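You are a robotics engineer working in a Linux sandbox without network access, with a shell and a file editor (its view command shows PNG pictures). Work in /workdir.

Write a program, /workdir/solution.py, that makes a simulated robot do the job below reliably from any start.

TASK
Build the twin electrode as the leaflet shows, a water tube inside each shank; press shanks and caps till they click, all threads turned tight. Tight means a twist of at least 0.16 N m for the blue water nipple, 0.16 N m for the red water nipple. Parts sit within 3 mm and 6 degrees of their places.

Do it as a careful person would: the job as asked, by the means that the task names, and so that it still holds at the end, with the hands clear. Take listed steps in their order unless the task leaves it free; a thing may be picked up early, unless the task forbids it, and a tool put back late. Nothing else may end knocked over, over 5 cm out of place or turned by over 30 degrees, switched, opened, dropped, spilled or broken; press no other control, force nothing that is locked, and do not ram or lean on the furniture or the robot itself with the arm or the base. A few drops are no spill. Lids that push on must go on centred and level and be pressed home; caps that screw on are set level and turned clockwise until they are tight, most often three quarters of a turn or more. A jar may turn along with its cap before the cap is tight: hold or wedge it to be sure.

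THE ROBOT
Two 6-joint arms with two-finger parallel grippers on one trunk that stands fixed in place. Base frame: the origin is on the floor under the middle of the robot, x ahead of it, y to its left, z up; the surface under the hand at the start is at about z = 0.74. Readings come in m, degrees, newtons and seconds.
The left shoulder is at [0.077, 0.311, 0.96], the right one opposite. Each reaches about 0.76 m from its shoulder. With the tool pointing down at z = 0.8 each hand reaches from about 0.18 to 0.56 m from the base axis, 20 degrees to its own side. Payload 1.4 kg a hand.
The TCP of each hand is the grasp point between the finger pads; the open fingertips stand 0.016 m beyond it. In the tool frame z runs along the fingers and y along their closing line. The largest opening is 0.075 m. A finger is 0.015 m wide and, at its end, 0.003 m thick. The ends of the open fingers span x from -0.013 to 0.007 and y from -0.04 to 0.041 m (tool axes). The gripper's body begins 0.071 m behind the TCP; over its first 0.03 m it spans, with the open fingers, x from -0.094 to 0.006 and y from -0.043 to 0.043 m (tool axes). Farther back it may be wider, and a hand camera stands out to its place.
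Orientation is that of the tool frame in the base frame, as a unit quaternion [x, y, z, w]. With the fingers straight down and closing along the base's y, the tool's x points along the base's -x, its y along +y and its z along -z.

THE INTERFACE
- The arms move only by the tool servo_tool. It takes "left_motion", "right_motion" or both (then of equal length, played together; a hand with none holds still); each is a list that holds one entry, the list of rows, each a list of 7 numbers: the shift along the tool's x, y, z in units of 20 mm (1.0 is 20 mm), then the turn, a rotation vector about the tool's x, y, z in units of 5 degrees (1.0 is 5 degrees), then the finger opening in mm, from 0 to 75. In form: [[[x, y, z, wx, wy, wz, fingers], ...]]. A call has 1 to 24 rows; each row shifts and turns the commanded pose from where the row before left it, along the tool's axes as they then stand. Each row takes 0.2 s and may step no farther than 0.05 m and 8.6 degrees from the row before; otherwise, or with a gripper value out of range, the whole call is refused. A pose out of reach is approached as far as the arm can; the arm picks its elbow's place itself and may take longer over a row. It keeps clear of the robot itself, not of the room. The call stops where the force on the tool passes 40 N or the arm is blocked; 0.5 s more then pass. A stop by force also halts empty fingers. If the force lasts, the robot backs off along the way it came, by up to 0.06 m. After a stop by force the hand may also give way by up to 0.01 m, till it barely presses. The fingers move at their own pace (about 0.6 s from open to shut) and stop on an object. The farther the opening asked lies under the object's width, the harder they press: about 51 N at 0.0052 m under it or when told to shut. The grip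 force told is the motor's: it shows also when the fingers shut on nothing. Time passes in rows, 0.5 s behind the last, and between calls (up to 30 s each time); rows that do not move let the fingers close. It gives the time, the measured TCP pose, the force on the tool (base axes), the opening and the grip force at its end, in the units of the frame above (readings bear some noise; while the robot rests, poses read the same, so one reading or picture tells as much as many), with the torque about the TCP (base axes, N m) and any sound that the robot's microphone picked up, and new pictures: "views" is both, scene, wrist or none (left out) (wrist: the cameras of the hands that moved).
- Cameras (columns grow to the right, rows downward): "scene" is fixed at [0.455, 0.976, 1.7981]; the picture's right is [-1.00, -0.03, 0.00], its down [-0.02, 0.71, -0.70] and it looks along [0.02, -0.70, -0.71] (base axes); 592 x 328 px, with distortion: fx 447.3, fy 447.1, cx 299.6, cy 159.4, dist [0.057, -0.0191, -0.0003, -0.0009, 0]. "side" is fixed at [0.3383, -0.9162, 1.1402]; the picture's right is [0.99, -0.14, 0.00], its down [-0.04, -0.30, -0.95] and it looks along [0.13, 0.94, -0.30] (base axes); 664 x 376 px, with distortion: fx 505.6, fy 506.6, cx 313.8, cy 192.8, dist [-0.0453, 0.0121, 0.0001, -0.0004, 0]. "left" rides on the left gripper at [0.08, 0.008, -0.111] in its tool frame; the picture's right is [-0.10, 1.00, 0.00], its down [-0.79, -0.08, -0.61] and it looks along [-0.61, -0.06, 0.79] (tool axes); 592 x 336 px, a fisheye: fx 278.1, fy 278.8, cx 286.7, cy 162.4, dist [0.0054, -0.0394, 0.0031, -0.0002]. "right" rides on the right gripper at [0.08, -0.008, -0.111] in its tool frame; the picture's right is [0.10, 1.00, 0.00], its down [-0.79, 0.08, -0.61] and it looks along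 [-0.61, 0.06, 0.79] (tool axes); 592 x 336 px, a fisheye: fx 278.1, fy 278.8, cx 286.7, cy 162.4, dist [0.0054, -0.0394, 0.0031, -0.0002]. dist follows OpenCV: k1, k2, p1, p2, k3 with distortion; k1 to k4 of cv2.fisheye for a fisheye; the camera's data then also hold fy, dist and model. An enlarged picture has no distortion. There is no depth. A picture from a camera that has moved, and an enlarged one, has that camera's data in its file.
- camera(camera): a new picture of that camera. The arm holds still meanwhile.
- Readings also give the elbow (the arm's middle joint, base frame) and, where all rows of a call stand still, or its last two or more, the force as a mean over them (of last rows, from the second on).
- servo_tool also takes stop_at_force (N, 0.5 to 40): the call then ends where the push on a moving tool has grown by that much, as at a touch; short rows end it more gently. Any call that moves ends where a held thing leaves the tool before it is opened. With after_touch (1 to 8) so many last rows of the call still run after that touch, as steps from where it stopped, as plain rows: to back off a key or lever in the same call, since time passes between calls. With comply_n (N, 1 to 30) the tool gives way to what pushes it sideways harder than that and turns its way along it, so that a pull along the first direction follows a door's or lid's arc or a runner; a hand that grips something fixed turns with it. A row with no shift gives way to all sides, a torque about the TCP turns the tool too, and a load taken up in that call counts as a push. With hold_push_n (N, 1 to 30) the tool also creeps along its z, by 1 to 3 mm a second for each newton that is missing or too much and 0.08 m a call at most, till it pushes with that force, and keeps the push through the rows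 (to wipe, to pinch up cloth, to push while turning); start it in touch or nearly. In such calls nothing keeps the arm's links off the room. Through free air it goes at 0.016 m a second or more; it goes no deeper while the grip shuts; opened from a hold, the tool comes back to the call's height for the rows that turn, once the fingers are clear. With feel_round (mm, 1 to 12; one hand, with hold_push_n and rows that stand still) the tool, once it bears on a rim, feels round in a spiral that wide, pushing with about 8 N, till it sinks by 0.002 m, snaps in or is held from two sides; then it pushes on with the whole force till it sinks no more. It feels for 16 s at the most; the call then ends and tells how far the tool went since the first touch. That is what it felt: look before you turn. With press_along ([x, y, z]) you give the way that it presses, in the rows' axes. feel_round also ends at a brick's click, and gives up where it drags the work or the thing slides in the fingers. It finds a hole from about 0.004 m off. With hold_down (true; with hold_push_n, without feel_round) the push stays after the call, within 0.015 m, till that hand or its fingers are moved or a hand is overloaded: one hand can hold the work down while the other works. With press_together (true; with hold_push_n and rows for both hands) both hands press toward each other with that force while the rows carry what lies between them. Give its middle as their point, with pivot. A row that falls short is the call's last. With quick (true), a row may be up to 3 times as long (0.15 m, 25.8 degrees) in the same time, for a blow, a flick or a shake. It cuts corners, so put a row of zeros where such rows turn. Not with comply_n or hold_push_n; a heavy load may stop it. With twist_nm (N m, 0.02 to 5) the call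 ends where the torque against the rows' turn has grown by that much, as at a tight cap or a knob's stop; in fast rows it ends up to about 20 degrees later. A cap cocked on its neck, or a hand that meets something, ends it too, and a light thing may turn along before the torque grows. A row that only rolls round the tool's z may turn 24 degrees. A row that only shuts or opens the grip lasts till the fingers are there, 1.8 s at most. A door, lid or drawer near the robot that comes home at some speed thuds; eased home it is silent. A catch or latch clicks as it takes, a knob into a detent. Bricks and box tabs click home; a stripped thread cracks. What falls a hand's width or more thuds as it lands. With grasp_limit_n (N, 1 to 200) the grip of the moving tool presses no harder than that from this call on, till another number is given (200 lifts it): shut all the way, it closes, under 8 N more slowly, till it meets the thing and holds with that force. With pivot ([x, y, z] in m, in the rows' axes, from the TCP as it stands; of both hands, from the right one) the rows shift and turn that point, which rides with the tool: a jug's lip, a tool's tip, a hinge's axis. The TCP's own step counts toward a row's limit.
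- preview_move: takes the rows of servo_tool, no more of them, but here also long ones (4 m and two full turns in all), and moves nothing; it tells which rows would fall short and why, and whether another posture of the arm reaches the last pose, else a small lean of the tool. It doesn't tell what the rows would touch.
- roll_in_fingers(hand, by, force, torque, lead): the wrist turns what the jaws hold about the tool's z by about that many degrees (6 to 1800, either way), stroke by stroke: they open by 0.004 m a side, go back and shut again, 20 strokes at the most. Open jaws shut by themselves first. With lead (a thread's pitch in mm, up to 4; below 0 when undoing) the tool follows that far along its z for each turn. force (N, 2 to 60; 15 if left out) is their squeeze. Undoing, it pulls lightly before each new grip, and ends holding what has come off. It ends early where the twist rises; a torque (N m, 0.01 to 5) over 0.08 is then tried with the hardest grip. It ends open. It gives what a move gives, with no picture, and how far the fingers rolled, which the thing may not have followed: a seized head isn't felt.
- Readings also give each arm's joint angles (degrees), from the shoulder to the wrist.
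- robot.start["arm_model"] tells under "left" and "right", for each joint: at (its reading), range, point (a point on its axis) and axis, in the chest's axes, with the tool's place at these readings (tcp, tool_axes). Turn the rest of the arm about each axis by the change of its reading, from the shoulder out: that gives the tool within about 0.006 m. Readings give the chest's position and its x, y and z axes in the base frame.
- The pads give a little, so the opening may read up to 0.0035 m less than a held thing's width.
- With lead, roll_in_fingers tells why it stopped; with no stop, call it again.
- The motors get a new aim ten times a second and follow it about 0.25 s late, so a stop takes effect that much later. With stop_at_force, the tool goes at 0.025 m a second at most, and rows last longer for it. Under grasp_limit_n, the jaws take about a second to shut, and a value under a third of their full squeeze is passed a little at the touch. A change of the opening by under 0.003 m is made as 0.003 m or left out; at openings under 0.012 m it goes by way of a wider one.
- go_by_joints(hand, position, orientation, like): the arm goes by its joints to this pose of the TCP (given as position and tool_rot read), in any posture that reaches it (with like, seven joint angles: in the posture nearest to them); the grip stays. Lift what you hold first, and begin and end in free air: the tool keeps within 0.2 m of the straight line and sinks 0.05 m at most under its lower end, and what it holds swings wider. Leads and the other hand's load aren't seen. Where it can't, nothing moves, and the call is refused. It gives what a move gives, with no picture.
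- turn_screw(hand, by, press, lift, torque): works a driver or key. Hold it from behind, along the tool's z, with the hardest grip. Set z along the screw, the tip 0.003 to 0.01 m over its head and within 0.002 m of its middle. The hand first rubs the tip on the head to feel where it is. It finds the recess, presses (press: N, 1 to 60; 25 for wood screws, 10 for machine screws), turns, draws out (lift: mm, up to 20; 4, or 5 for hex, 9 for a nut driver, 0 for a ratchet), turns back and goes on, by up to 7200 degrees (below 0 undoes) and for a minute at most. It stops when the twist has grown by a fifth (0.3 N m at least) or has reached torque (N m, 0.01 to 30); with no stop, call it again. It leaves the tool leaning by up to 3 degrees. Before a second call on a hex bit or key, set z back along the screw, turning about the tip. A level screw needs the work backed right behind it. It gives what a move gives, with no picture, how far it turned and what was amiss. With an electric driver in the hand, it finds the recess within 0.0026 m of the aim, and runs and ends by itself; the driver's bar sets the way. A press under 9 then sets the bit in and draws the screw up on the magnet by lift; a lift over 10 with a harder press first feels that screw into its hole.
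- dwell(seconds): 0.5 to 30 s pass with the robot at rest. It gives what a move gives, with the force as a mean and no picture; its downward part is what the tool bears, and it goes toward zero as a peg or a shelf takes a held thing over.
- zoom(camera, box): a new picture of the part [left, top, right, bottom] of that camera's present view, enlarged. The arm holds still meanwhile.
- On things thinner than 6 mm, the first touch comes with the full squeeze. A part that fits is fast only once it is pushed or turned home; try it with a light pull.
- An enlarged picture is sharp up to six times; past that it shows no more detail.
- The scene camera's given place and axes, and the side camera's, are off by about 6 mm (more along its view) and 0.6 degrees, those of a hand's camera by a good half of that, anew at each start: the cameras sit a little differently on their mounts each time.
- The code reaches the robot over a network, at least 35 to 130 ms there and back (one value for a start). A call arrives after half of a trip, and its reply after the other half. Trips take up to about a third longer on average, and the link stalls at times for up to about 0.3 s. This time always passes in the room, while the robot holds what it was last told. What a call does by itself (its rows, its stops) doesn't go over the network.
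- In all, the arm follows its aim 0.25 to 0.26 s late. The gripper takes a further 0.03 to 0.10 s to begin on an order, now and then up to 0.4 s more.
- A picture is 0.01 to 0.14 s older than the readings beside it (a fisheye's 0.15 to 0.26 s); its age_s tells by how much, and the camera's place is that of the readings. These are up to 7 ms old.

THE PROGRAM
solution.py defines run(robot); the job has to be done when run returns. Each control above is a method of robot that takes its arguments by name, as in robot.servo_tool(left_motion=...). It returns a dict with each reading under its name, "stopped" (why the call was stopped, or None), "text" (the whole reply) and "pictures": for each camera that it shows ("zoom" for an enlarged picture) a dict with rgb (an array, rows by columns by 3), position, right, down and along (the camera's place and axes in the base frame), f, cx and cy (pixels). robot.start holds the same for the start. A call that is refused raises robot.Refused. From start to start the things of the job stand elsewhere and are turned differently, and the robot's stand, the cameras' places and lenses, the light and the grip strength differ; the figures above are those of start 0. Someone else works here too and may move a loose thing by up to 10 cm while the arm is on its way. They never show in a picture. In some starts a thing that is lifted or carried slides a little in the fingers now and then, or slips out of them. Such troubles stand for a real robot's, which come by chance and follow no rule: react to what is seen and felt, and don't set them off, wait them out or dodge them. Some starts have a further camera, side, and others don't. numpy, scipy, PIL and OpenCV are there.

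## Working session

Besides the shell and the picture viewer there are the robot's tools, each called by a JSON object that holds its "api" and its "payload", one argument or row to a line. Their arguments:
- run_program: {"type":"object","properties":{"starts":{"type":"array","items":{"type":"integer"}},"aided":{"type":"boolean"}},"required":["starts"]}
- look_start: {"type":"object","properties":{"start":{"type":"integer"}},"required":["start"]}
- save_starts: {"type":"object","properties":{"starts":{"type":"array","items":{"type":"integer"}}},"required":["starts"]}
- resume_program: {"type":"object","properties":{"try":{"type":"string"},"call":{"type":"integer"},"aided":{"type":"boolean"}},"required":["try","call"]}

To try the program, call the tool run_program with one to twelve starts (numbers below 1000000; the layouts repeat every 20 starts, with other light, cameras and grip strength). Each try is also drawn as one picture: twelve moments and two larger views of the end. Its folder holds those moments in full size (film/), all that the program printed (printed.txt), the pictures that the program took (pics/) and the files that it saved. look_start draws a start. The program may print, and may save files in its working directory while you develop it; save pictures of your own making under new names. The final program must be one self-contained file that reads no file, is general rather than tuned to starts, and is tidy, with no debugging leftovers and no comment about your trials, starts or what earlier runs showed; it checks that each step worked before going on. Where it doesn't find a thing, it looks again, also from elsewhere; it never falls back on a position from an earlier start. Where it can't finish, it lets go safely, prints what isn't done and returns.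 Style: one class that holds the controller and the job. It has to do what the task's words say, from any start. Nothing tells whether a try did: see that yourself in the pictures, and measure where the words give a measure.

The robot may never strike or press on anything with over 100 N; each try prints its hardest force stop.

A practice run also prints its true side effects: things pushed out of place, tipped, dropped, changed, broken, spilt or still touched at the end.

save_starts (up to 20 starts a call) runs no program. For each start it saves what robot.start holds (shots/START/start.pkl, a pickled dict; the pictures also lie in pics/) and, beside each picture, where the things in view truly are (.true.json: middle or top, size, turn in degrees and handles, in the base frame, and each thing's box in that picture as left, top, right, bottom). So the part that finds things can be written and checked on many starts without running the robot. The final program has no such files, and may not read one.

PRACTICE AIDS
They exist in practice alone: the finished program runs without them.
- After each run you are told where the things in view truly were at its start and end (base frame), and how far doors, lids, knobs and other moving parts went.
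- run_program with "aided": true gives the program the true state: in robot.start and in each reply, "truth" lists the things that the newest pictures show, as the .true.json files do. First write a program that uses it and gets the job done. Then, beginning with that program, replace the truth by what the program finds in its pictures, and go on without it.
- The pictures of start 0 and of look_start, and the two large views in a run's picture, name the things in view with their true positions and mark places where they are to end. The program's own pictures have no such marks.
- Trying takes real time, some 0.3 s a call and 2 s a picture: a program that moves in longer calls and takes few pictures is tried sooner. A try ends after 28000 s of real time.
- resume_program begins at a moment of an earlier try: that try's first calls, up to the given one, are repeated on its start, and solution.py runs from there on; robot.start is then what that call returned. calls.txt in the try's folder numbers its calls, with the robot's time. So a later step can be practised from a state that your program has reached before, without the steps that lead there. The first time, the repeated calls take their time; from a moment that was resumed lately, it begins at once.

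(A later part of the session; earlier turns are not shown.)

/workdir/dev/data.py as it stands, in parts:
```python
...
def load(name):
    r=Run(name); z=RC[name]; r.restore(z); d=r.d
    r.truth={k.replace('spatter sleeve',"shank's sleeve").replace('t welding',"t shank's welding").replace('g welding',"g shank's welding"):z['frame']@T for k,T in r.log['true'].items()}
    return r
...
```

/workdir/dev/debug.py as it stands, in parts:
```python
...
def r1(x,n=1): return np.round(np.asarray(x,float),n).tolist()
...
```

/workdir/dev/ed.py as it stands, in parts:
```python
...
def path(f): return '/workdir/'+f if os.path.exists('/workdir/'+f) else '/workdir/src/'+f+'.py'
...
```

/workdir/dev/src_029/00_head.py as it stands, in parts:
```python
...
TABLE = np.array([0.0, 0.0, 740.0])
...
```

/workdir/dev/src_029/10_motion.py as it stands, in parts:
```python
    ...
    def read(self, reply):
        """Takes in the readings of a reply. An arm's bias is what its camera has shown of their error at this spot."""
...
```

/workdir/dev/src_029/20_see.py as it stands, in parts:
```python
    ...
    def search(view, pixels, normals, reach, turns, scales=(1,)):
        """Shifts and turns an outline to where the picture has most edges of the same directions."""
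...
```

{"api": "run_program", "payload": {
  "starts": [133,137,120,135,132,131,144,153],
  "aided": true
}}

```text
start 133: the program ran to its end; ended at 1950 s after 1024 calls; force stops 0; side effects: none; picture: runs/031_start133/film.png
truly, at the start (base frame, m): long water tube middle [0.497, 0.144, 0.791], turned -107.0 degrees; spatter sleeve middle [0.336, 0.066, 0.752], turned 55.0 degrees; short water tube middle [0.398, -0.325, 0.779], turned -88.0 degrees; spatter sleeve middle [0.371, -0.163, 0.752], turned -70.0 degrees; long shank middle [0.497, 0.297, 0.752], turned 112.0 degrees; welding cap middle [0.728, 0.044, 0.748], turned 80.0 degrees; blue water nipple middle [0.487, 0.194, 0.756], turned 64.0 degrees; blue dust cap middle [0.735, 0.135, 0.75], turned 71.0 degrees; short shank middle [0.628, -0.42, 0.752], turned 33.0 degrees; welding cap middle [0.469, -0.082, 0.748], turned 109.0 degrees; red water nipple middle [0.506, -0.288, 0.753], turned 167.0 degrees; red dust cap middle [0.326, -0.114, 0.75], turned 98.0 degrees; short shank block middle [0.398, -0.325, 0.75], turned -88.0 degrees; long shank block middle [0.497, 0.144, 0.75], turned -107.0 degrees
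truly, at the end (base frame, m): long water tube middle [0.525, -0.067, 0.807], turned -161.0 degrees; spatter sleeve middle [0.525, -0.067, 0.816], turned 8.0 degrees; short water tube middle [0.525, -0.133, 0.795], turned -4.0 degrees; spatter sleeve middle [0.525, -0.133, 0.816], turned -84.0 degrees; long shank middle [0.525, -0.067, 0.826], turned 160.0 degrees; welding cap middle [0.525, -0.067, 0.876], turned -7.0 degrees; blue water nipple middle [0.525, -0.01, 0.802], turned 133.0 degrees; blue dust cap middle [0.525, -0.01, 0.816], turned 47.0 degrees; short shank middle [0.525, -0.133, 0.814], turned -139.0 degrees; welding cap middle [0.525, -0.133, 0.852], turned 117.0 degrees; red water nipple middle [0.525, -0.19, 0.802], turned -85.0 degrees; red dust cap middle [0.525, -0.19, 0.816], turned 172.0 degrees; short shank block middle [0.398, -0.325, 0.75], turned -88.0 degrees; long shank block middle [0.497, 0.143, 0.75], turned -107.0 degrees
[1024] The twin electrode is built.
real 2255 s, cpu 272 s, sim 1950 s, calls 1024, pics 249

start 137: the program ran to its end; ended at 1841 s after 944 calls; force stops 0; side effects: none; picture: runs/031_start137/film.png
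truly, at the start (base frame, m): long water tube middle [0.543, 0.369, 0.791], turned -97.0 degrees; spatter sleeve middle [0.407, 0.209, 0.752], turned 25.0 degrees; short water tube middle [0.55, -0.134, 0.779], turned -64.0 degrees; spatter sleeve middle [0.43, -0.249, 0.752], turned 26.0 degrees; long shank middle [0.644, 0.287, 0.752], turned -10.0 degrees; welding cap middle [0.63, 0.171, 0.748], turned 84.0 degrees; blue water nipple middle [0.435, 0.52, 0.753], turned 101.0 degrees; blue dust cap middle [0.294, 0.391, 0.75], turned -159.0 degrees; short shank middle [0.333, -0.027, 0.752], turned 142.0 degrees; welding cap middle [0.536, -0.267, 0.748], turned 67.0 degrees; red water nipple middle [0.591, -0.06, 0.753], turned -79.0 degrees; red dust cap middle [0.603, 0.043, 0.75], turned -54.0 degrees; long shank block middle [0.543, 0.369, 0.75], turned -97.0 degrees; short shank block middle [0.55, -0.134, 0.75], turned -64.0 degrees
truly, at the end (base frame, m): long water tube middle [0.525, 0.183, 0.807], turned -140.0 degrees; spatter sleeve middle [0.525, 0.183, 0.816], turned 56.0 degrees; short water tube middle [0.525, 0.117, 0.795], turned -23.0 degrees; spatter sleeve middle [0.525, 0.117, 0.816], turned 25.0 degrees; long shank middle [0.525, 0.183, 0.826], turned 141.0 degrees; welding cap middle [0.525, 0.183, 0.876], turned 161.0 degrees; blue water nipple middle [0.525, 0.24, 0.802], turned 171.0 degrees; blue dust cap middle [0.525, 0.24, 0.816], turned -120.0 degrees; short shank middle [0.525, 0.117, 0.814], turned -176.0 degrees; welding cap middle [0.525, 0.117, 0.852], turned -119.0 degrees; red water nipple middle [0.525, 0.06, 0.802], turned 105.0 degrees; red dust cap middle [0.525, 0.06, 0.816], turned -73.0 degrees; long shank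 block middle [0.543, 0.369, 0.75], turned -97.0 degrees; short shank block middle [0.549, -0.134, 0.75], turned -64.0 degrees
[651] Trying again: the right arm was stopped: stopped in row 9 (right hand): the held thing left the tool; the commanded pose is now the measured one
[944] The twin electrode is built.
real 2150 s, cpu 263 s, sim 1841 s, calls 944, pics 251

start 120: the program ran to its end; ended at 1741 s after 919 calls; force stops 0; side effects: none; picture: runs/031_start120/film.png
truly, at the start (base frame, m): long water tube middle [0.417, 0.211, 0.791], turned -100.0 degrees; spatter sleeve middle [0.367, 0.345, 0.752], turned -39.0 degrees; short water tube middle [0.601, -0.274, 0.779], turned -83.0 degrees; spatter sleeve middle [0.44, -0.18, 0.752], turned -46.0 degrees; long shank middle [0.651, 0.148, 0.752], turned 164.0 degrees; welding cap middle [0.633, 0.402, 0.748], turned 121.0 degrees; blue water nipple middle [0.567, 0.334, 0.753], turned -104.0 degrees; blue dust cap middle [0.498, 0.275, 0.75], turned -81.0 degrees; short shank middle [0.517, -0.164, 0.752], turned 148.0 degrees; welding cap middle [0.556, -0.353, 0.748], turned -149.0 degrees; red water nipple middle [0.669, -0.158, 0.753], turned -173.0 degrees; red dust cap middle [0.346, -0.24, 0.75], turned -51.0 degrees; long shank block middle [0.417, 0.211, 0.75], turned -100.0 degrees
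truly, at the end (base frame, m): long water tube middle [0.525, 0.033, 0.807], turned -162.0 degrees; spatter sleeve middle [0.525, 0.033, 0.816], turned -43.0 degrees; short water tube middle [0.525, -0.033, 0.795], turned -60.0 degrees; spatter sleeve middle [0.525, -0.033, 0.816], turned -92.0 degrees; long shank middle [0.525, 0.033, 0.826], turned -98.0 degrees; welding cap middle [0.525, 0.033, 0.877], turned 129.0 degrees; blue water nipple middle [0.525, 0.09, 0.802], turned 149.0 degrees; blue dust cap middle [0.525, 0.09, 0.816], turned -88.0 degrees; short shank middle [0.525, -0.033, 0.814], turned -74.0 degrees; welding cap middle [0.525, -0.033, 0.853], turned -80.0 degrees; red water nipple middle [0.525, -0.09, 0.802], turned -76.0 degrees; red dust cap middle [0.525, -0.09, 0.816], turned 4.0 degrees; long shank block middle [0.417, 0.211, 0.75], turned -100.0 degrees; short shank block middle [0.6, -0.274, 0.75], turned -83.0 degrees
[551] Trying again: the left arm was stopped: stopped in row 10 (left hand): the held thing left the tool; the commanded pose is now the measured one
[919] The twin electrode is built.
real 2104 s, cpu 261 s, sim 1741 s, calls 919, pics 250

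start 135: the program ran to its end; ended at 1776 s after 938 calls; force stops 0; side effects: none; picture: runs/031_start135/film.png
truly, at the start (base frame, m): long water tube middle [0.416, 0.278, 0.791], turned -80.0 degrees; spatter sleeve middle [0.697, 0.311, 0.752], turned -121.0 degrees; short water tube middle [0.45, -0.216, 0.779], turned -85.0 degrees; spatter sleeve middle [0.293, -0.061, 0.752], turned 31.0 degrees; long shank middle [0.601, 0.115, 0.752], turned -8.0 degrees; welding cap middle [0.528, 0.316, 0.748], turned 53.0 degrees; blue water nipple middle [0.422, 0.112, 0.753], turned -3.0 degrees; blue dust cap middle [0.686, 0.367, 0.75], turned -125.0 degrees; short shank middle [0.735, -0.149, 0.752], turned 41.0 degrees; welding cap middle [0.375, 0.021, 0.748], turned -150.0 degrees; red water nipple middle [0.61, -0.271, 0.753], turned 157.0 degrees; red dust cap middle [0.392, -0.315, 0.75], turned -94.0 degrees; long shank block middle [0.416, 0.278, 0.75], turned -80.0 degrees; short shank block middle [0.45, -0.216, 0.75], turned -85.0 degrees
truly, at the end (base frame, m): long water tube middle [0.525, 0.083, 0.807], turned -160.0 degrees; spatter sleeve middle [0.525, 0.082, 0.816], turned 172.0 degrees; short water tube middle [0.525, 0.017, 0.795], turned -120.0 degrees; spatter sleeve middle [0.524, 0.017, 0.816], turned 79.0 degrees; long shank middle [0.525, 0.083, 0.826], turned 87.0 degrees; welding cap middle [0.525, 0.083, 0.876], turned 129.0 degrees; blue water nipple middle [0.525, 0.14, 0.802], turned 124.0 degrees; blue dust cap middle [0.525, 0.14, 0.816], turned -114.0 degrees; short shank middle [0.525, 0.017, 0.814], turned 160.0 degrees; welding cap middle [0.525, 0.017, 0.853], turned 139.0 degrees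; red water nipple middle [0.525, -0.04, 0.802], turned -69.0 degrees; red dust cap middle [0.525, -0.04, 0.816], turned -84.0 degrees; long shank block middle [0.416, 0.278, 0.75], turned -80.0 degrees; short shank block middle [0.45, -0.216, 0.75], turned -85.0 degrees
[938] The twin electrode is built.
real 2157 s, cpu 288 s, sim 1776 s, calls 938, pics 246

start 132: the program ran to its end; ended at 2719 s after 1511 calls; force stops 0; side effects: none; picture: runs/031_start132/film.png
truly, at the start (base frame, m): long water tube middle [0.414, 0.242, 0.791], turned -98.0 degrees; spatter sleeve middle [0.424, 0.137, 0.752], turned 96.0 degrees; short water tube middle [0.561, -0.195, 0.779], turned -80.0 degrees; spatter sleeve middle [0.597, -0.294, 0.752], turned 22.0 degrees; long shank middle [0.358, 0.134, 0.752], turned 19.0 degrees; welding cap middle [0.429, 0.311, 0.748], turned -103.0 degrees; blue water nipple middle [0.531, 0.423, 0.753], turned -119.0 degrees; blue dust cap middle [0.658, 0.139, 0.75], turned 100.0 degrees; short shank middle [0.676, -0.035, 0.752], turned -28.0 degrees; welding cap middle [0.341, 0.014, 0.748], turned -57.0 degrees; red water nipple middle [0.423, 0.027, 0.753], turned -142.0 degrees; red dust cap middle [0.637, 0.101, 0.75], turned 69.0 degrees; long shank block middle [0.414, 0.242, 0.75], turned -98.0 degrees; short shank block middle [0.561, -0.195, 0.75], turned -80.0 degrees
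truly, at the end (base frame, m): long water tube middle [0.525, 0.083, 0.807], turned -160.0 degrees; spatter sleeve middle [0.525, 0.083, 0.816], turned 10.0 degrees; short water tube middle [0.525, 0.017, 0.795], turned -50.0 degrees; spatter sleeve middle [0.526, 0.017, 0.816], turned 97.0 degrees; long shank middle [0.525, 0.083, 0.826], turned 160.0 degrees; welding cap middle [0.468, 0.235, 0.754], turned -53.0 degrees; blue water nipple middle [0.525, 0.14, 0.802], turned 89.0 degrees; blue dust cap middle [0.525, 0.14, 0.816], turned 129.0 degrees; short shank middle [0.525, 0.017, 0.814], turned 160.0 degrees; welding cap middle [0.525, 0.083, 0.876], turned -113.0 degrees; red water nipple middle [0.525, -0.04, 0.802], turned 160.0 degrees; red dust cap middle [0.525, -0.04, 0.816], turned 88.0 degrees; long shank block middle [0.414, 0.242, 0.75], turned -98.0 degrees; short shank block middle [0.561, -0.196, 0.75], turned -80.0 degrees
[774] Trying again: the left arm was stopped: stopped in row 10 (left hand): the held thing left the tool; the commanded pose is now the measured one
[944] Trying again: the short shank's welding cap is not found
[1026] Trying again: the short shank's welding cap is not found
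[1106] Trying again: the short shank's welding cap is not found
[1186] Trying again: the short shank's welding cap is not found
[1267] Trying again: the short shank's welding cap is not found
[1349] Trying again: the short shank's welding cap is not found
[1429] Trying again: the short shank's welding cap is not found
[1509] Trying again: the short shank's welding cap is not found
[1509] Stopped: the short shank's welding cap could not be mounted
[1511] Not done: short shank's welding cap
real 3067 s, cpu 596 s, sim 2719 s, calls 1511, pics 497

start 131: the program ran to its end; ended at 1853 s after 979 calls; force stops 0; side effects: none; picture: runs/031_start131/film.png
truly, at the start (base frame, m): long water tube middle [0.445, 0.257, 0.791], turned -90.0 degrees; spatter sleeve middle [0.339, 0.161, 0.752], turned 27.0 degrees; short water tube middle [0.541, -0.184, 0.779], turned -101.0 degrees; spatter sleeve middle [0.311, -0.277, 0.752], turned -47.0 degrees; long shank middle [0.349, 0.337, 0.752], turned -11.0 degrees; welding cap middle [0.383, 0.068, 0.748], turned 2.0 degrees; blue water nipple middle [0.537, 0.231, 0.753], turned 45.0 degrees; blue dust cap middle [0.67, 0.144, 0.75], turned -125.0 degrees; short shank middle [0.679, -0.267, 0.752], turned 95.0 degrees; welding cap middle [0.33, 0.009, 0.748], turned 150.0 degrees; red water nipple middle [0.452, 0.011, 0.753], turned -55.0 degrees; red dust cap middle [0.376, 0.003, 0.75], turned 140.0 degrees; long shank block middle [0.445, 0.257, 0.75], turned -90.0 degrees; short shank block middle [0.541, -0.184, 0.75], turned -101.0 degrees
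truly, at the end (base frame, m): long water tube middle [0.525, 0.083, 0.807], turned -70.0 degrees; spatter sleeve middle [0.525, 0.083, 0.816], turned 106.0 degrees; short water tube middle [0.525, 0.017, 0.795], turned -62.0 degrees; spatter sleeve middle [0.525, 0.017, 0.816], turned 8.0 degrees; long shank middle [0.525, 0.083, 0.826], turned 160.0 degrees; welding cap middle [0.525, 0.083, 0.876], turned 131.0 degrees; blue water nipple middle [0.525, 0.14, 0.802], turned -126.0 degrees; blue dust cap middle [0.525, 0.14, 0.816], turned -135.0 degrees; short shank middle [0.525, 0.017, 0.814], turned -132.0 degrees; welding cap middle [0.525, 0.017, 0.854], turned -79.0 degrees; red water nipple middle [0.525, -0.04, 0.802], turned 114.0 degrees; red dust cap middle [0.525, -0.04, 0.816], turned 101.0 degrees; long shank block middle [0.445, 0.257, 0.75], turned -90.0 degrees; short shank block middle [0.541, -0.184, 0.75], turned -101.0 degrees
[979] The twin electrode is built.
real 2187 s, cpu 271 s, sim 1853 s, calls 979, pics 275

start 144: the program ran to its end; ended at 1794 s after 961 calls; force stops 0; side effects: none; picture: runs/031_start144/film.png
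truly, at the start (base frame, m): long water tube middle [0.491, 0.338, 0.791], turned -99.0 degrees; spatter sleeve middle [0.419, 0.19, 0.752], turned 70.0 degrees; short water tube middle [0.588, -0.166, 0.779], turned -88.0 degrees; spatter sleeve middle [0.394, 0.044, 0.752], turned -126.0 degrees; long shank middle [0.556, 0.253, 0.752], turned 57.0 degrees; welding cap middle [0.658, 0.498, 0.748], turned 95.0 degrees; blue water nipple middle [0.622, 0.27, 0.753], turned 15.0 degrees; blue dust cap middle [0.631, 0.083, 0.75], turned -10.0 degrees; short shank middle [0.526, -0.292, 0.752], turned -114.0 degrees; welding cap middle [0.446, 0.019, 0.748], turned -124.0 degrees; red water nipple middle [0.42, -0.071, 0.753], turned -122.0 degrees; red dust cap middle [0.552, -0.085, 0.75], turned 71.0 degrees; long shank block middle [0.491, 0.338, 0.75], turned -99.0 degrees; short shank block middle [0.588, -0.166, 0.75], turned -88.0 degrees
truly, at the end (base frame, m): long water tube middle [0.525, 0.133, 0.807], turned -150.0 degrees; spatter sleeve middle [0.524, 0.133, 0.816], turned -19.0 degrees; short water tube middle [0.525, 0.067, 0.795], turned -81.0 degrees; spatter sleeve middle [0.525, 0.068, 0.816], turned 165.0 degrees; long shank middle [0.525, 0.133, 0.826], turned 160.0 degrees; welding cap middle [0.525, 0.133, 0.876], turned -141.0 degrees; blue water nipple middle [0.525, 0.19, 0.802], turned 55.0 degrees; blue dust cap middle [0.525, 0.19, 0.816], turned -55.0 degrees; short shank middle [0.525, 0.067, 0.814], turned -149.0 degrees; welding cap middle [0.525, 0.067, 0.852], turned 154.0 degrees; red water nipple middle [0.525, 0.01, 0.802], turned -80.0 degrees; red dust cap middle [0.525, 0.01, 0.816], turned 126.0 degrees; long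 shank block middle [0.491, 0.339, 0.75], turned -100.0 degrees
[961] The twin electrode is built.
real 2182 s, cpu 286 s, sim 1794 s, calls 961, pics 251

start 153: the program ran to its end; ended at 1965 s after 1047 calls; force stops 0; side effects: none; picture: runs/031_start153/film.png
truly, at the start (base frame, m): long water tube middle [0.497, 0.144, 0.791], turned -107.0 degrees; spatter sleeve middle [0.336, 0.066, 0.752], turned 55.0 degrees; short water tube middle [0.398, -0.325, 0.779], turned -88.0 degrees; spatter sleeve middle [0.371, -0.163, 0.752], turned -70.0 degrees; long shank middle [0.497, 0.297, 0.752], turned 112.0 degrees; welding cap middle [0.728, 0.044, 0.748], turned 80.0 degrees; blue water nipple middle [0.487, 0.194, 0.756], turned 64.0 degrees; blue dust cap middle [0.735, 0.135, 0.75], turned 71.0 degrees; short shank middle [0.628, -0.42, 0.752], turned 33.0 degrees; welding cap middle [0.469, -0.082, 0.748], turned 109.0 degrees; red water nipple middle [0.506, -0.288, 0.753], turned 167.0 degrees; red dust cap middle [0.326, -0.114, 0.75], turned 98.0 degrees; long shank block middle [0.497, 0.144, 0.75], turned -107.0 degrees; short shank block middle [0.398, -0.325, 0.75], turned -88.0 degrees
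truly, at the end (base frame, m): long water tube middle [0.525, -0.067, 0.807], turned -81.0 degrees; spatter sleeve middle [0.525, -0.067, 0.816], turned 17.0 degrees; short water tube middle [0.525, -0.133, 0.795], turned -100.0 degrees; spatter sleeve middle [0.525, -0.133, 0.816], turned -94.0 degrees; long shank middle [0.525, -0.067, 0.826], turned 160.0 degrees; welding cap middle [0.525, -0.067, 0.876], turned 16.0 degrees; blue water nipple middle [0.525, -0.01, 0.802], turned 145.0 degrees; blue dust cap middle [0.525, -0.01, 0.816], turned 64.0 degrees; short shank middle [0.525, -0.133, 0.814], turned -134.0 degrees; welding cap middle [0.525, -0.133, 0.852], turned -152.0 degrees; red water nipple middle [0.525, -0.19, 0.802], turned -99.0 degrees; red dust cap middle [0.525, -0.19, 0.816], turned 42.0 degrees; short shank block middle [0.398, -0.325, 0.751], turned -88.0 degrees; long shank block middle [0.498, 0.145, 0.75], turned -107.0 degrees
[1047] The twin electrode is built.
real 2377 s, cpu 302 s, sim 1965 s, calls 1047, pics 261
```

```bash
cd /workdir; for s in 120 135 131; do echo "== $s"; awk '/STEP.*welding cap set/{p=1} /STEP.*loose/{p=0} p' runs/031_start$s/notes.txt | cut -c1-170; done; echo; grep -A8 "left the tool" runs/031_start132/notes.txt | head -24 | cut -c1-170;  grep -B6 -m1 "left the tool" runs/031_start132/notes.txt | cut -c1-170
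```

```text
== 120
[838 t1581] STEP long shank's welding cap set
[849 t1606]   regrip left width 15.3 watcher 8.8 ['left', 'right']
[852 t1607]   m [-0.1, -0.0, 133.8]  -> [0.1, 0.1, 134.3] lean [1.0, -1.5]  [98.0, 100.0] true [-2.0, 1.0, 134.0] tilt 2 b [-1.0, -1.0, -1.0]
[854 t1611]   < heard: snap
[855 t1618]   press 21 snap tilt 27.0
[857 t1618]   m [0.0, -0.4, 126.7]  -> [-0.0, -0.2, 126.3] lean [2.1, -1.1]  [100.0, 93.0] true [-2.0, 1.0, 127.0] tilt 1 b [-0.0, -0.0, -0.0]
[861 t1623]   m [0.0, 0.0, 126.0]  -> [0.1, 0.0, 126.5] lean [0.4, -0.9]  [96.0, 94.0] true [-2.0, 1.0, 127.0] tilt 1 b [-0.0, -0.0, -0.0]
[894 t1688] STEP short shank's welding cap set
[905 t1716]   regrip right width 15.6 watcher 9.2 ['right', 'left']
[908 t1717]   m [-0.1, 0.1, 110.2]  -> [0.0, -0.3, 110.3] lean [-0.0, 0.7]  [100.0, 100.0] true [-2.0, 1.0, 110.0] tilt 1 b [-1.0, 0.0, -1.0]
[910 t1721]   < heard: snap
[911 t1728]   press 21 snap tilt 26.0
[913 t1728]   m [0.3, -0.2, 102.7]  -> [-0.4, -0.0, 102.2] lean [2.7, 0.8]  [100.0, 100.0] true [-2.0, 1.0, 103.0] tilt 0 b [-0.0, -0.0, -0.0]
[917 t1733]   m [0.0, 0.0, 102.0]  -> [-0.1, -0.0, 102.3] lean [1.1, 0.6]  [95.0, 97.0] true [-2.0, 1.0, 103.0] tilt 0 b [-0.0, -0.0, -0.0]
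[919 t1741] PRINT The twin electrode is built.
== 135
[855 t1614] STEP long shank's welding cap set
[868 t1644]   regrip left width 15.3 watcher 8.4 ['left', 'right']
[871 t1645]   m [0.3, 0.5, 134.8]  -> [0.4, 0.5, 134.4] lean [0.9, -0.7]  [100.0, 100.0] true [-0.0, -1.0, 134.0] tilt 2 b [-0.0, -3.0, -1.0]
[873 t1649]   < heard: snap
[874 t1656]   press 21 snap tilt 26.0
[876 t1656]   m [0.3, 0.2, 126.0]  -> [-0.2, 0.1, 126.0] lean [2.1, -0.5]  [100.0, 100.0] true [-0.0, -1.0, 126.0] tilt 1 b [0.0, -1.0, -1.0]
[880 t1661]   m [0.0, 0.0, 126.0]  -> [-0.1, 0.1, 126.0] lean [1.5, -0.5]  [100.0, 98.0] true [-0.0, -1.0, 126.0] tilt 1 b [0.0, -1.0, -1.0]
[913 t1727] STEP short shank's welding cap set
[923 t1750]   AIM OFF right [-6.5, -1.9, -7.0] [1.3, -1.5, -1.6]
[924 t1750]   regrip left width 15.7 watcher 8.8 ['left', 'right']
[927 t1752]   m [-0.5, 0.2, 109.8]  -> [0.0, 0.2, 110.6] lean [0.7, -1.1]  [98.0, 100.0] true [-0.0, -1.0, 110.0] tilt 1 b [-1.0, -1.0, -2.0]
[929 t1756]   < heard: snap
[930 t1763]   press 21 snap tilt 27.0
[932 t1763]   m [0.2, -0.2, 103.1]  -> [0.1, 0.3, 103.3] lean [-0.2, -0.9]  [100.0, 92.0] true [-0.0, -1.0, 103.0] tilt 1 b [-1.0, -2.0, -1.0]
[936 t1767]   m [0.0, -0.0, 102.0]  -> [0.3, 0.1, 103.2] lean [-0.7, -0.4]  [99.0, 99.0] true [-0.0, -1.0, 103.0] tilt 1 b [-1.0, -2.0, -1.0]
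[938 t1776] PRINT The twin electrode is built.
== 131
[872 t1636] STEP long shank's welding cap set
[885 t1668]   regrip left width 15.4 watcher 8.4 ['left', 'right']
[888 t1668]   m [-0.8, -0.2, 134.6]  -> [0.1, 0.0, 133.5] lean [0.9, -2.8]  [95.0, 96.0] true [-4.0, 2.0, 133.0] tilt 4 b [-0.0, -1.0, -1.0]
[890 t1673]   < heard: snap
[891 t1680]   press 21 snap tilt 28.0
[893 t1680]   m [-0.7, -0.4, 126.0]  -> [-0.3, -0.2, 126.2] lean [1.2, -1.0]  [98.0, 100.0] true [-4.0, 2.0, 126.0] tilt 2 b [-1.0, -2.0, -1.0]
[897 t1686]   m [0.0, -0.0, 126.0]  -> [-0.0, -0.1, 126.2] lean [0.2, -1.2]  [99.0, 98.0] true [-4.0, 2.0, 126.0] tilt 2 b [-1.0, -2.0, -1.0]
[945 t1783] STEP short shank's welding cap set
[958 t1812]   regrip left width 15.7 watcher 8.5 ['left', 'right']
[961 t1813]   m [-0.5, 1.5, 110.9]  -> [0.0, 0.8, 111.0] lean [-0.5, -1.4]  [94.0, 100.0] true [-4.0, 2.0, 111.0] tilt 0 b [-2.0, -0.0, -2.0]
[964 t1820]   < stopped in row 16 (left hand): the arm was blocked; the commanded pose is now the measured one
[965 t1826]   press 21 None tilt 38.0
[967 t1826]   m [-0.5, 0.0, 103.5]  -> [-0.4, -0.1, 102.0] lean [0.3, -0.4]  [87.0, 82.0] true [-5.0, 2.0, 104.0] tilt 4 b [-2.0, -0.0, -2.0]
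[969 t1831]   < heard: snap | stopped in row 16 (left hand): the arm was blocked; the commanded pose is now the measured one
[970 t1836]   press 26 snap tilt 37.0
[972 t1836]   m [-0.1, 0.2, 101.8]  -> [-0.4, -0.2, 101.9] lean [0.6, -0.0]  [90.0, 78.0] true [-4.0, 2.0, 104.0] tilt 4 b [-2.0, -1.0, -2.0]
[976 t1842]   m [0.0, 0.0, 102.0]  -> [0.3, -0.0, 103.3] lean [-3.1, 1.2]  [99.0, 96.0] true [-4.0, 2.0, 104.0] tilt 4 b [-2.0, -1.0, -2.0]
[979 t1853] PRINT The twin electrode is built.

[774 t1440]   < stopped in row 10 (left hand): the held thing left the tool; the commanded pose is now the measured one
[774 t1442] PRINT Trying again: the left arm was stopped: stopped in row 10 (left hand): the held thing left the tool; the commanded pose is now the measured one
[774 t1442] RECOVER long shank's welding cap held False
[781 t1452]   m [0.0, 0.0, 126.0]  -> [-0.1, 0.1, 118.1] lean [0.0, -0.0]  [49.0] true [-58.0, 150.0, 4.0] tilt 180 b [0.0, 0.0, 0.0]
[784 t1456]   m [0.0, 0.0, 134.0]  -> [-0.1, 0.0, 132.6] lean [0.0, -0.1]  [37.0] true [-58.0, 150.0, 4.0] tilt 180 b [0.0, 0.0, 0.0]
[787 t1464]   m [0.0, 0.0, 126.0]  -> [-0.1, 0.1, 120.0] lean [-0.1, 0.0]  [57.0] true [-58.0, 150.0, 4.0] tilt 180 b [0.0, 0.0, 0.0]
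[790 t1469]   recovered loose
[790 t1469] STEP long shank's welding cap loose
[793 t1475]   identify left [0.95, 0.3] [338.0, 6.0, 8.0] [0.54, -0.84, 0.0]
[793 t1475]   plan right tilt 57.0 open 34 total 5.6 direct
[764 t1410]   identify left [0.8, 0.21] [427.0, 306.0, 8.0] [-0.21, -0.98, 0.0]
[764 t1410]   plan left tilt 70.0 open 34 total 6.6 direct
[767 t1423]   last look [0.86] [0.4, 3.1, 3.1, 1.7, -0.2, 0.0]
[771 t1431]   closed left width 15.3 in hand [6.5, -0.0, 13.1] [-0.94, 0.0, -0.35]
[772 t1433] STEP long shank's welding cap held
[772 t1433]   setting 8.0 watcher 8.4
[774 t1440]   < stopped in row 10 (left hand): the held thing left the tool; the commanded pose is now the measured one
```

View /workdir/runs/031_start132/film.png

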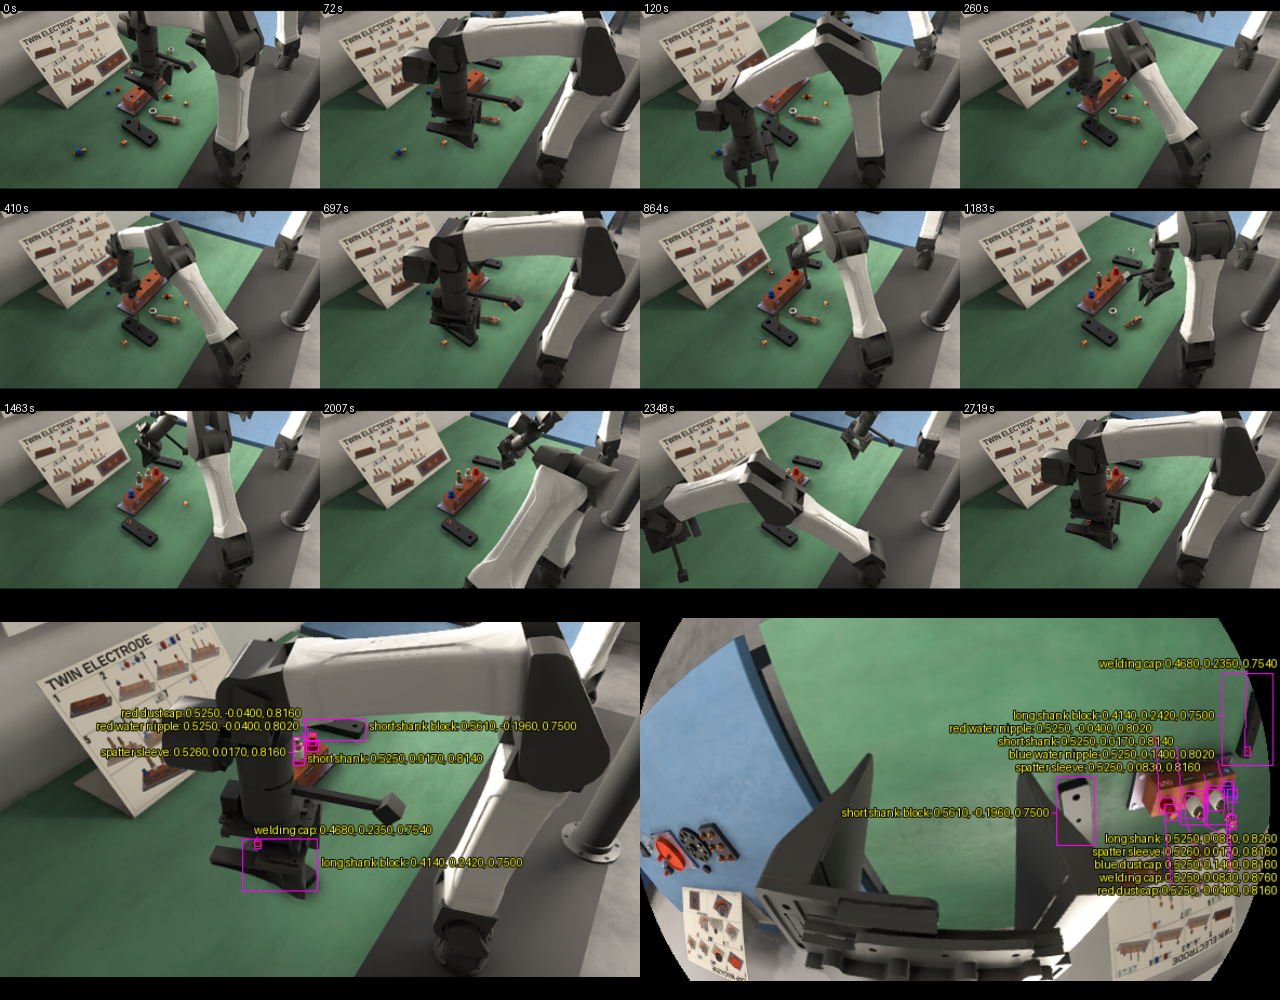

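```bash
cd /workdir/dev; cat > t1.py <<'E'
import glob,re,pickle,numpy as np,sys
sys.path.insert(0,'.')
from off import *
for f in sorted(glob.glob('/workdir/runs/0[23]*/notes.txt')):
    L=open(f).read().split('\n')
    if not any('left the tool' in l or 'slipped out' in l for l in L): continue
    log=pickle.load(open(f[:-9]+'log.pkl','rb')); calls={c[0]:c for c in log['calls']}
    step=''
    for i,l in enumerate(L):
        if 'STEP' in l: step=l.split('STEP ')[1]
        if ('< ' in l and 'left the tool' in l) or ('PRINT' in l and 'slipped out' in l):
            n=int(l[1:].split()[0]); 
            while calls[n][1]!='servo_tool': n-=1
            c=calls[n]; hand=[k for k in c[2] if k.endswith('motion')][0][:-7]
            p=np.array(c[3][hand+'_position'])*1000-TABLE
            m=n-1
            while calls[m][1]!='servo_tool': m-=1
            p0=np.array(calls[m][3][hand+'_position'])*1000-TABLE
            rows=np.array(c[2][hand+'_motion'][0]); row=re.search(r'row (\d+)',l); k=int(row.group(1)) if row else len(rows)
            name=step.rsplit(' ',1)[0]
            closed=[x for x in L[:i] if 'closed' in x][-1]; tc=float(closed.split(' t')[1].split(']')[0]); 
            later=[mm for mm in log['metas'] if mm['n']>n]
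            land=None
            suffix=name.split("'s ")[-1]
            before=[mm for mm in log['metas'] if mm['n']<n][-1]['true']
            for mm in later[:12]:
                for kk,(T,nn) in mm['true'].items():
                    if kk.endswith(suffix) and nn>n and kk in before and np.linalg.norm(T[:3,3]-before[kk][0][:3,3])>8: land=T[:3,3]
                if land is not None: break
            print(f[14:-10],name[-14:].ljust(14),'from',r1(p0,0),'at',r1(p,0),'row',k,'/',len(rows),'v',r1(np.linalg.norm(rows[k-1,:3])*100,0),'t',r1(c[3]['time']-tc,0),'land',None if land is None else r1(land,0),None if land is None else r1(np.linalg.norm((land-p)[:2]),0))
E
python3 t1.py
```

```text
023_start3 d water nipple from [522.0, 44.0, 70.0] at [497.0, 44.0, 74.0] row 8 / 8 v 68.0 t 266.0 land None None
023_start4 d water nipple from [536.0, 7.0, 69.0] at [525.0, -12.0, 70.0] row 14 / 15 v 4.0 t 199.0 land None None
023_start4 d water nipple from [537.0, 0.0, 69.0] at [550.0, 7.0, 72.0] row 2 / 2 v 0.0 t 305.0 land None None
023_start4 d water nipple from [512.0, 9.0, 70.0] at [498.0, 22.0, 70.0] row 6 / 8 v 5.0 t 407.0 land None None
023_start4 d water nipple from [513.0, 10.0, 69.0] at [499.0, 25.0, 70.0] row 6 / 8 v 5.0 t 498.0 land None None
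023_start4 d water nipple from [532.0, 7.0, 70.0] at [545.0, -1.0, 76.0] row 5 / 8 v 5.0 t 624.0 land None None
023_start5 e water nipple from [534.0, -22.0, 71.0] at [548.0, -19.0, 73.0] row 1 / 2 v 0.0 t 492.0 land None None
023_start5 d water nipple from [512.0, -177.0, 72.0] at [505.0, -172.0, 74.0] row 2 / 2 v 38.0 t 231.0 land None None
024_start42 e water nipple from [310.0, 498.0, 69.0] at [328.0, 501.0, 69.0] row 19 / 23 v 3.0 t 212.0 land None None
024_start42 e water nipple from [308.0, 498.0, 70.0] at [328.0, 501.0, 68.0] row 19 / 23 v 3.0 t 231.0 land None None
024_start43 e water nipple from [526.0, 236.0, 71.0] at [544.0, 234.0, 72.0] row 17 / 23 v 3.0 t 646.0 land None None
024_start43 e water nipple from [526.0, 236.0, 73.0] at [541.0, 226.0, 72.0] row 21 / 23 v 3.0 t 1263.0 land None None
024_start43 e water nipple from [526.0, 237.0, 74.0] at [543.0, 234.0, 74.0] row 16 / 23 v 3.0 t 1476.0 land None None
024_start43 e water nipple from [526.0, 235.0, 72.0] at [539.0, 226.0, 72.0] row 20 / 23 v 3.0 t 1687.0 land None None
024_start46 d water nipple from [572.0, -291.0, 44.0] at [571.0, -256.0, 71.0] row 4 / 18 v 71.0 t 5.0 land [618.0, -347.0, 13.0] 102.0
024_start50 e water nipple from [346.0, 204.0, 32.0] at [342.0, 176.0, 60.0] row 5 / 22 v 32.0 t 7.0 land [339.0, 150.0, 22.0] 26.0
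024_start52 e water nipple from [524.0, 135.0, 72.0] at [541.0, 124.0, 74.0] row 19 / 23 v 3.0 t 222.0 land None None
024_start52 d water nipple from [534.0, -34.0, 79.0] at [546.0, -38.0, 85.0] row 22 / 22 v 70.0 t 335.0 land None None
024_start52 d water nipple from [528.0, -35.0, 75.0] at [545.0, -35.0, 79.0] row 17 / 22 v 5.0 t 630.0 land None None
024_start54 e water nipple from [525.0, 82.0, 76.0] at [534.0, 68.0, 75.0] row 21 / 23 v 2.0 t 230.0 land None None
024_start59 's welding cap from [563.0, -88.0, 40.0] at [425.0, -79.0, 89.0] row 9 / 12 v 105.0 t 13.0 land [478.0, -90.0, 8.0] 54.0Traceback (most recent call last):
  File "/workdir/dev/t1.py", line 21, in <module>
    closed=[x for x in L[:i] if 'closed' in x][-1]; tc=float(closed.split(' t')[1].split(']')[0]);
           ~~~~~~~~~~~~~~~~~~~~~~~~~~~~~~~~~~~^^^^
IndexError: list index out of range
```

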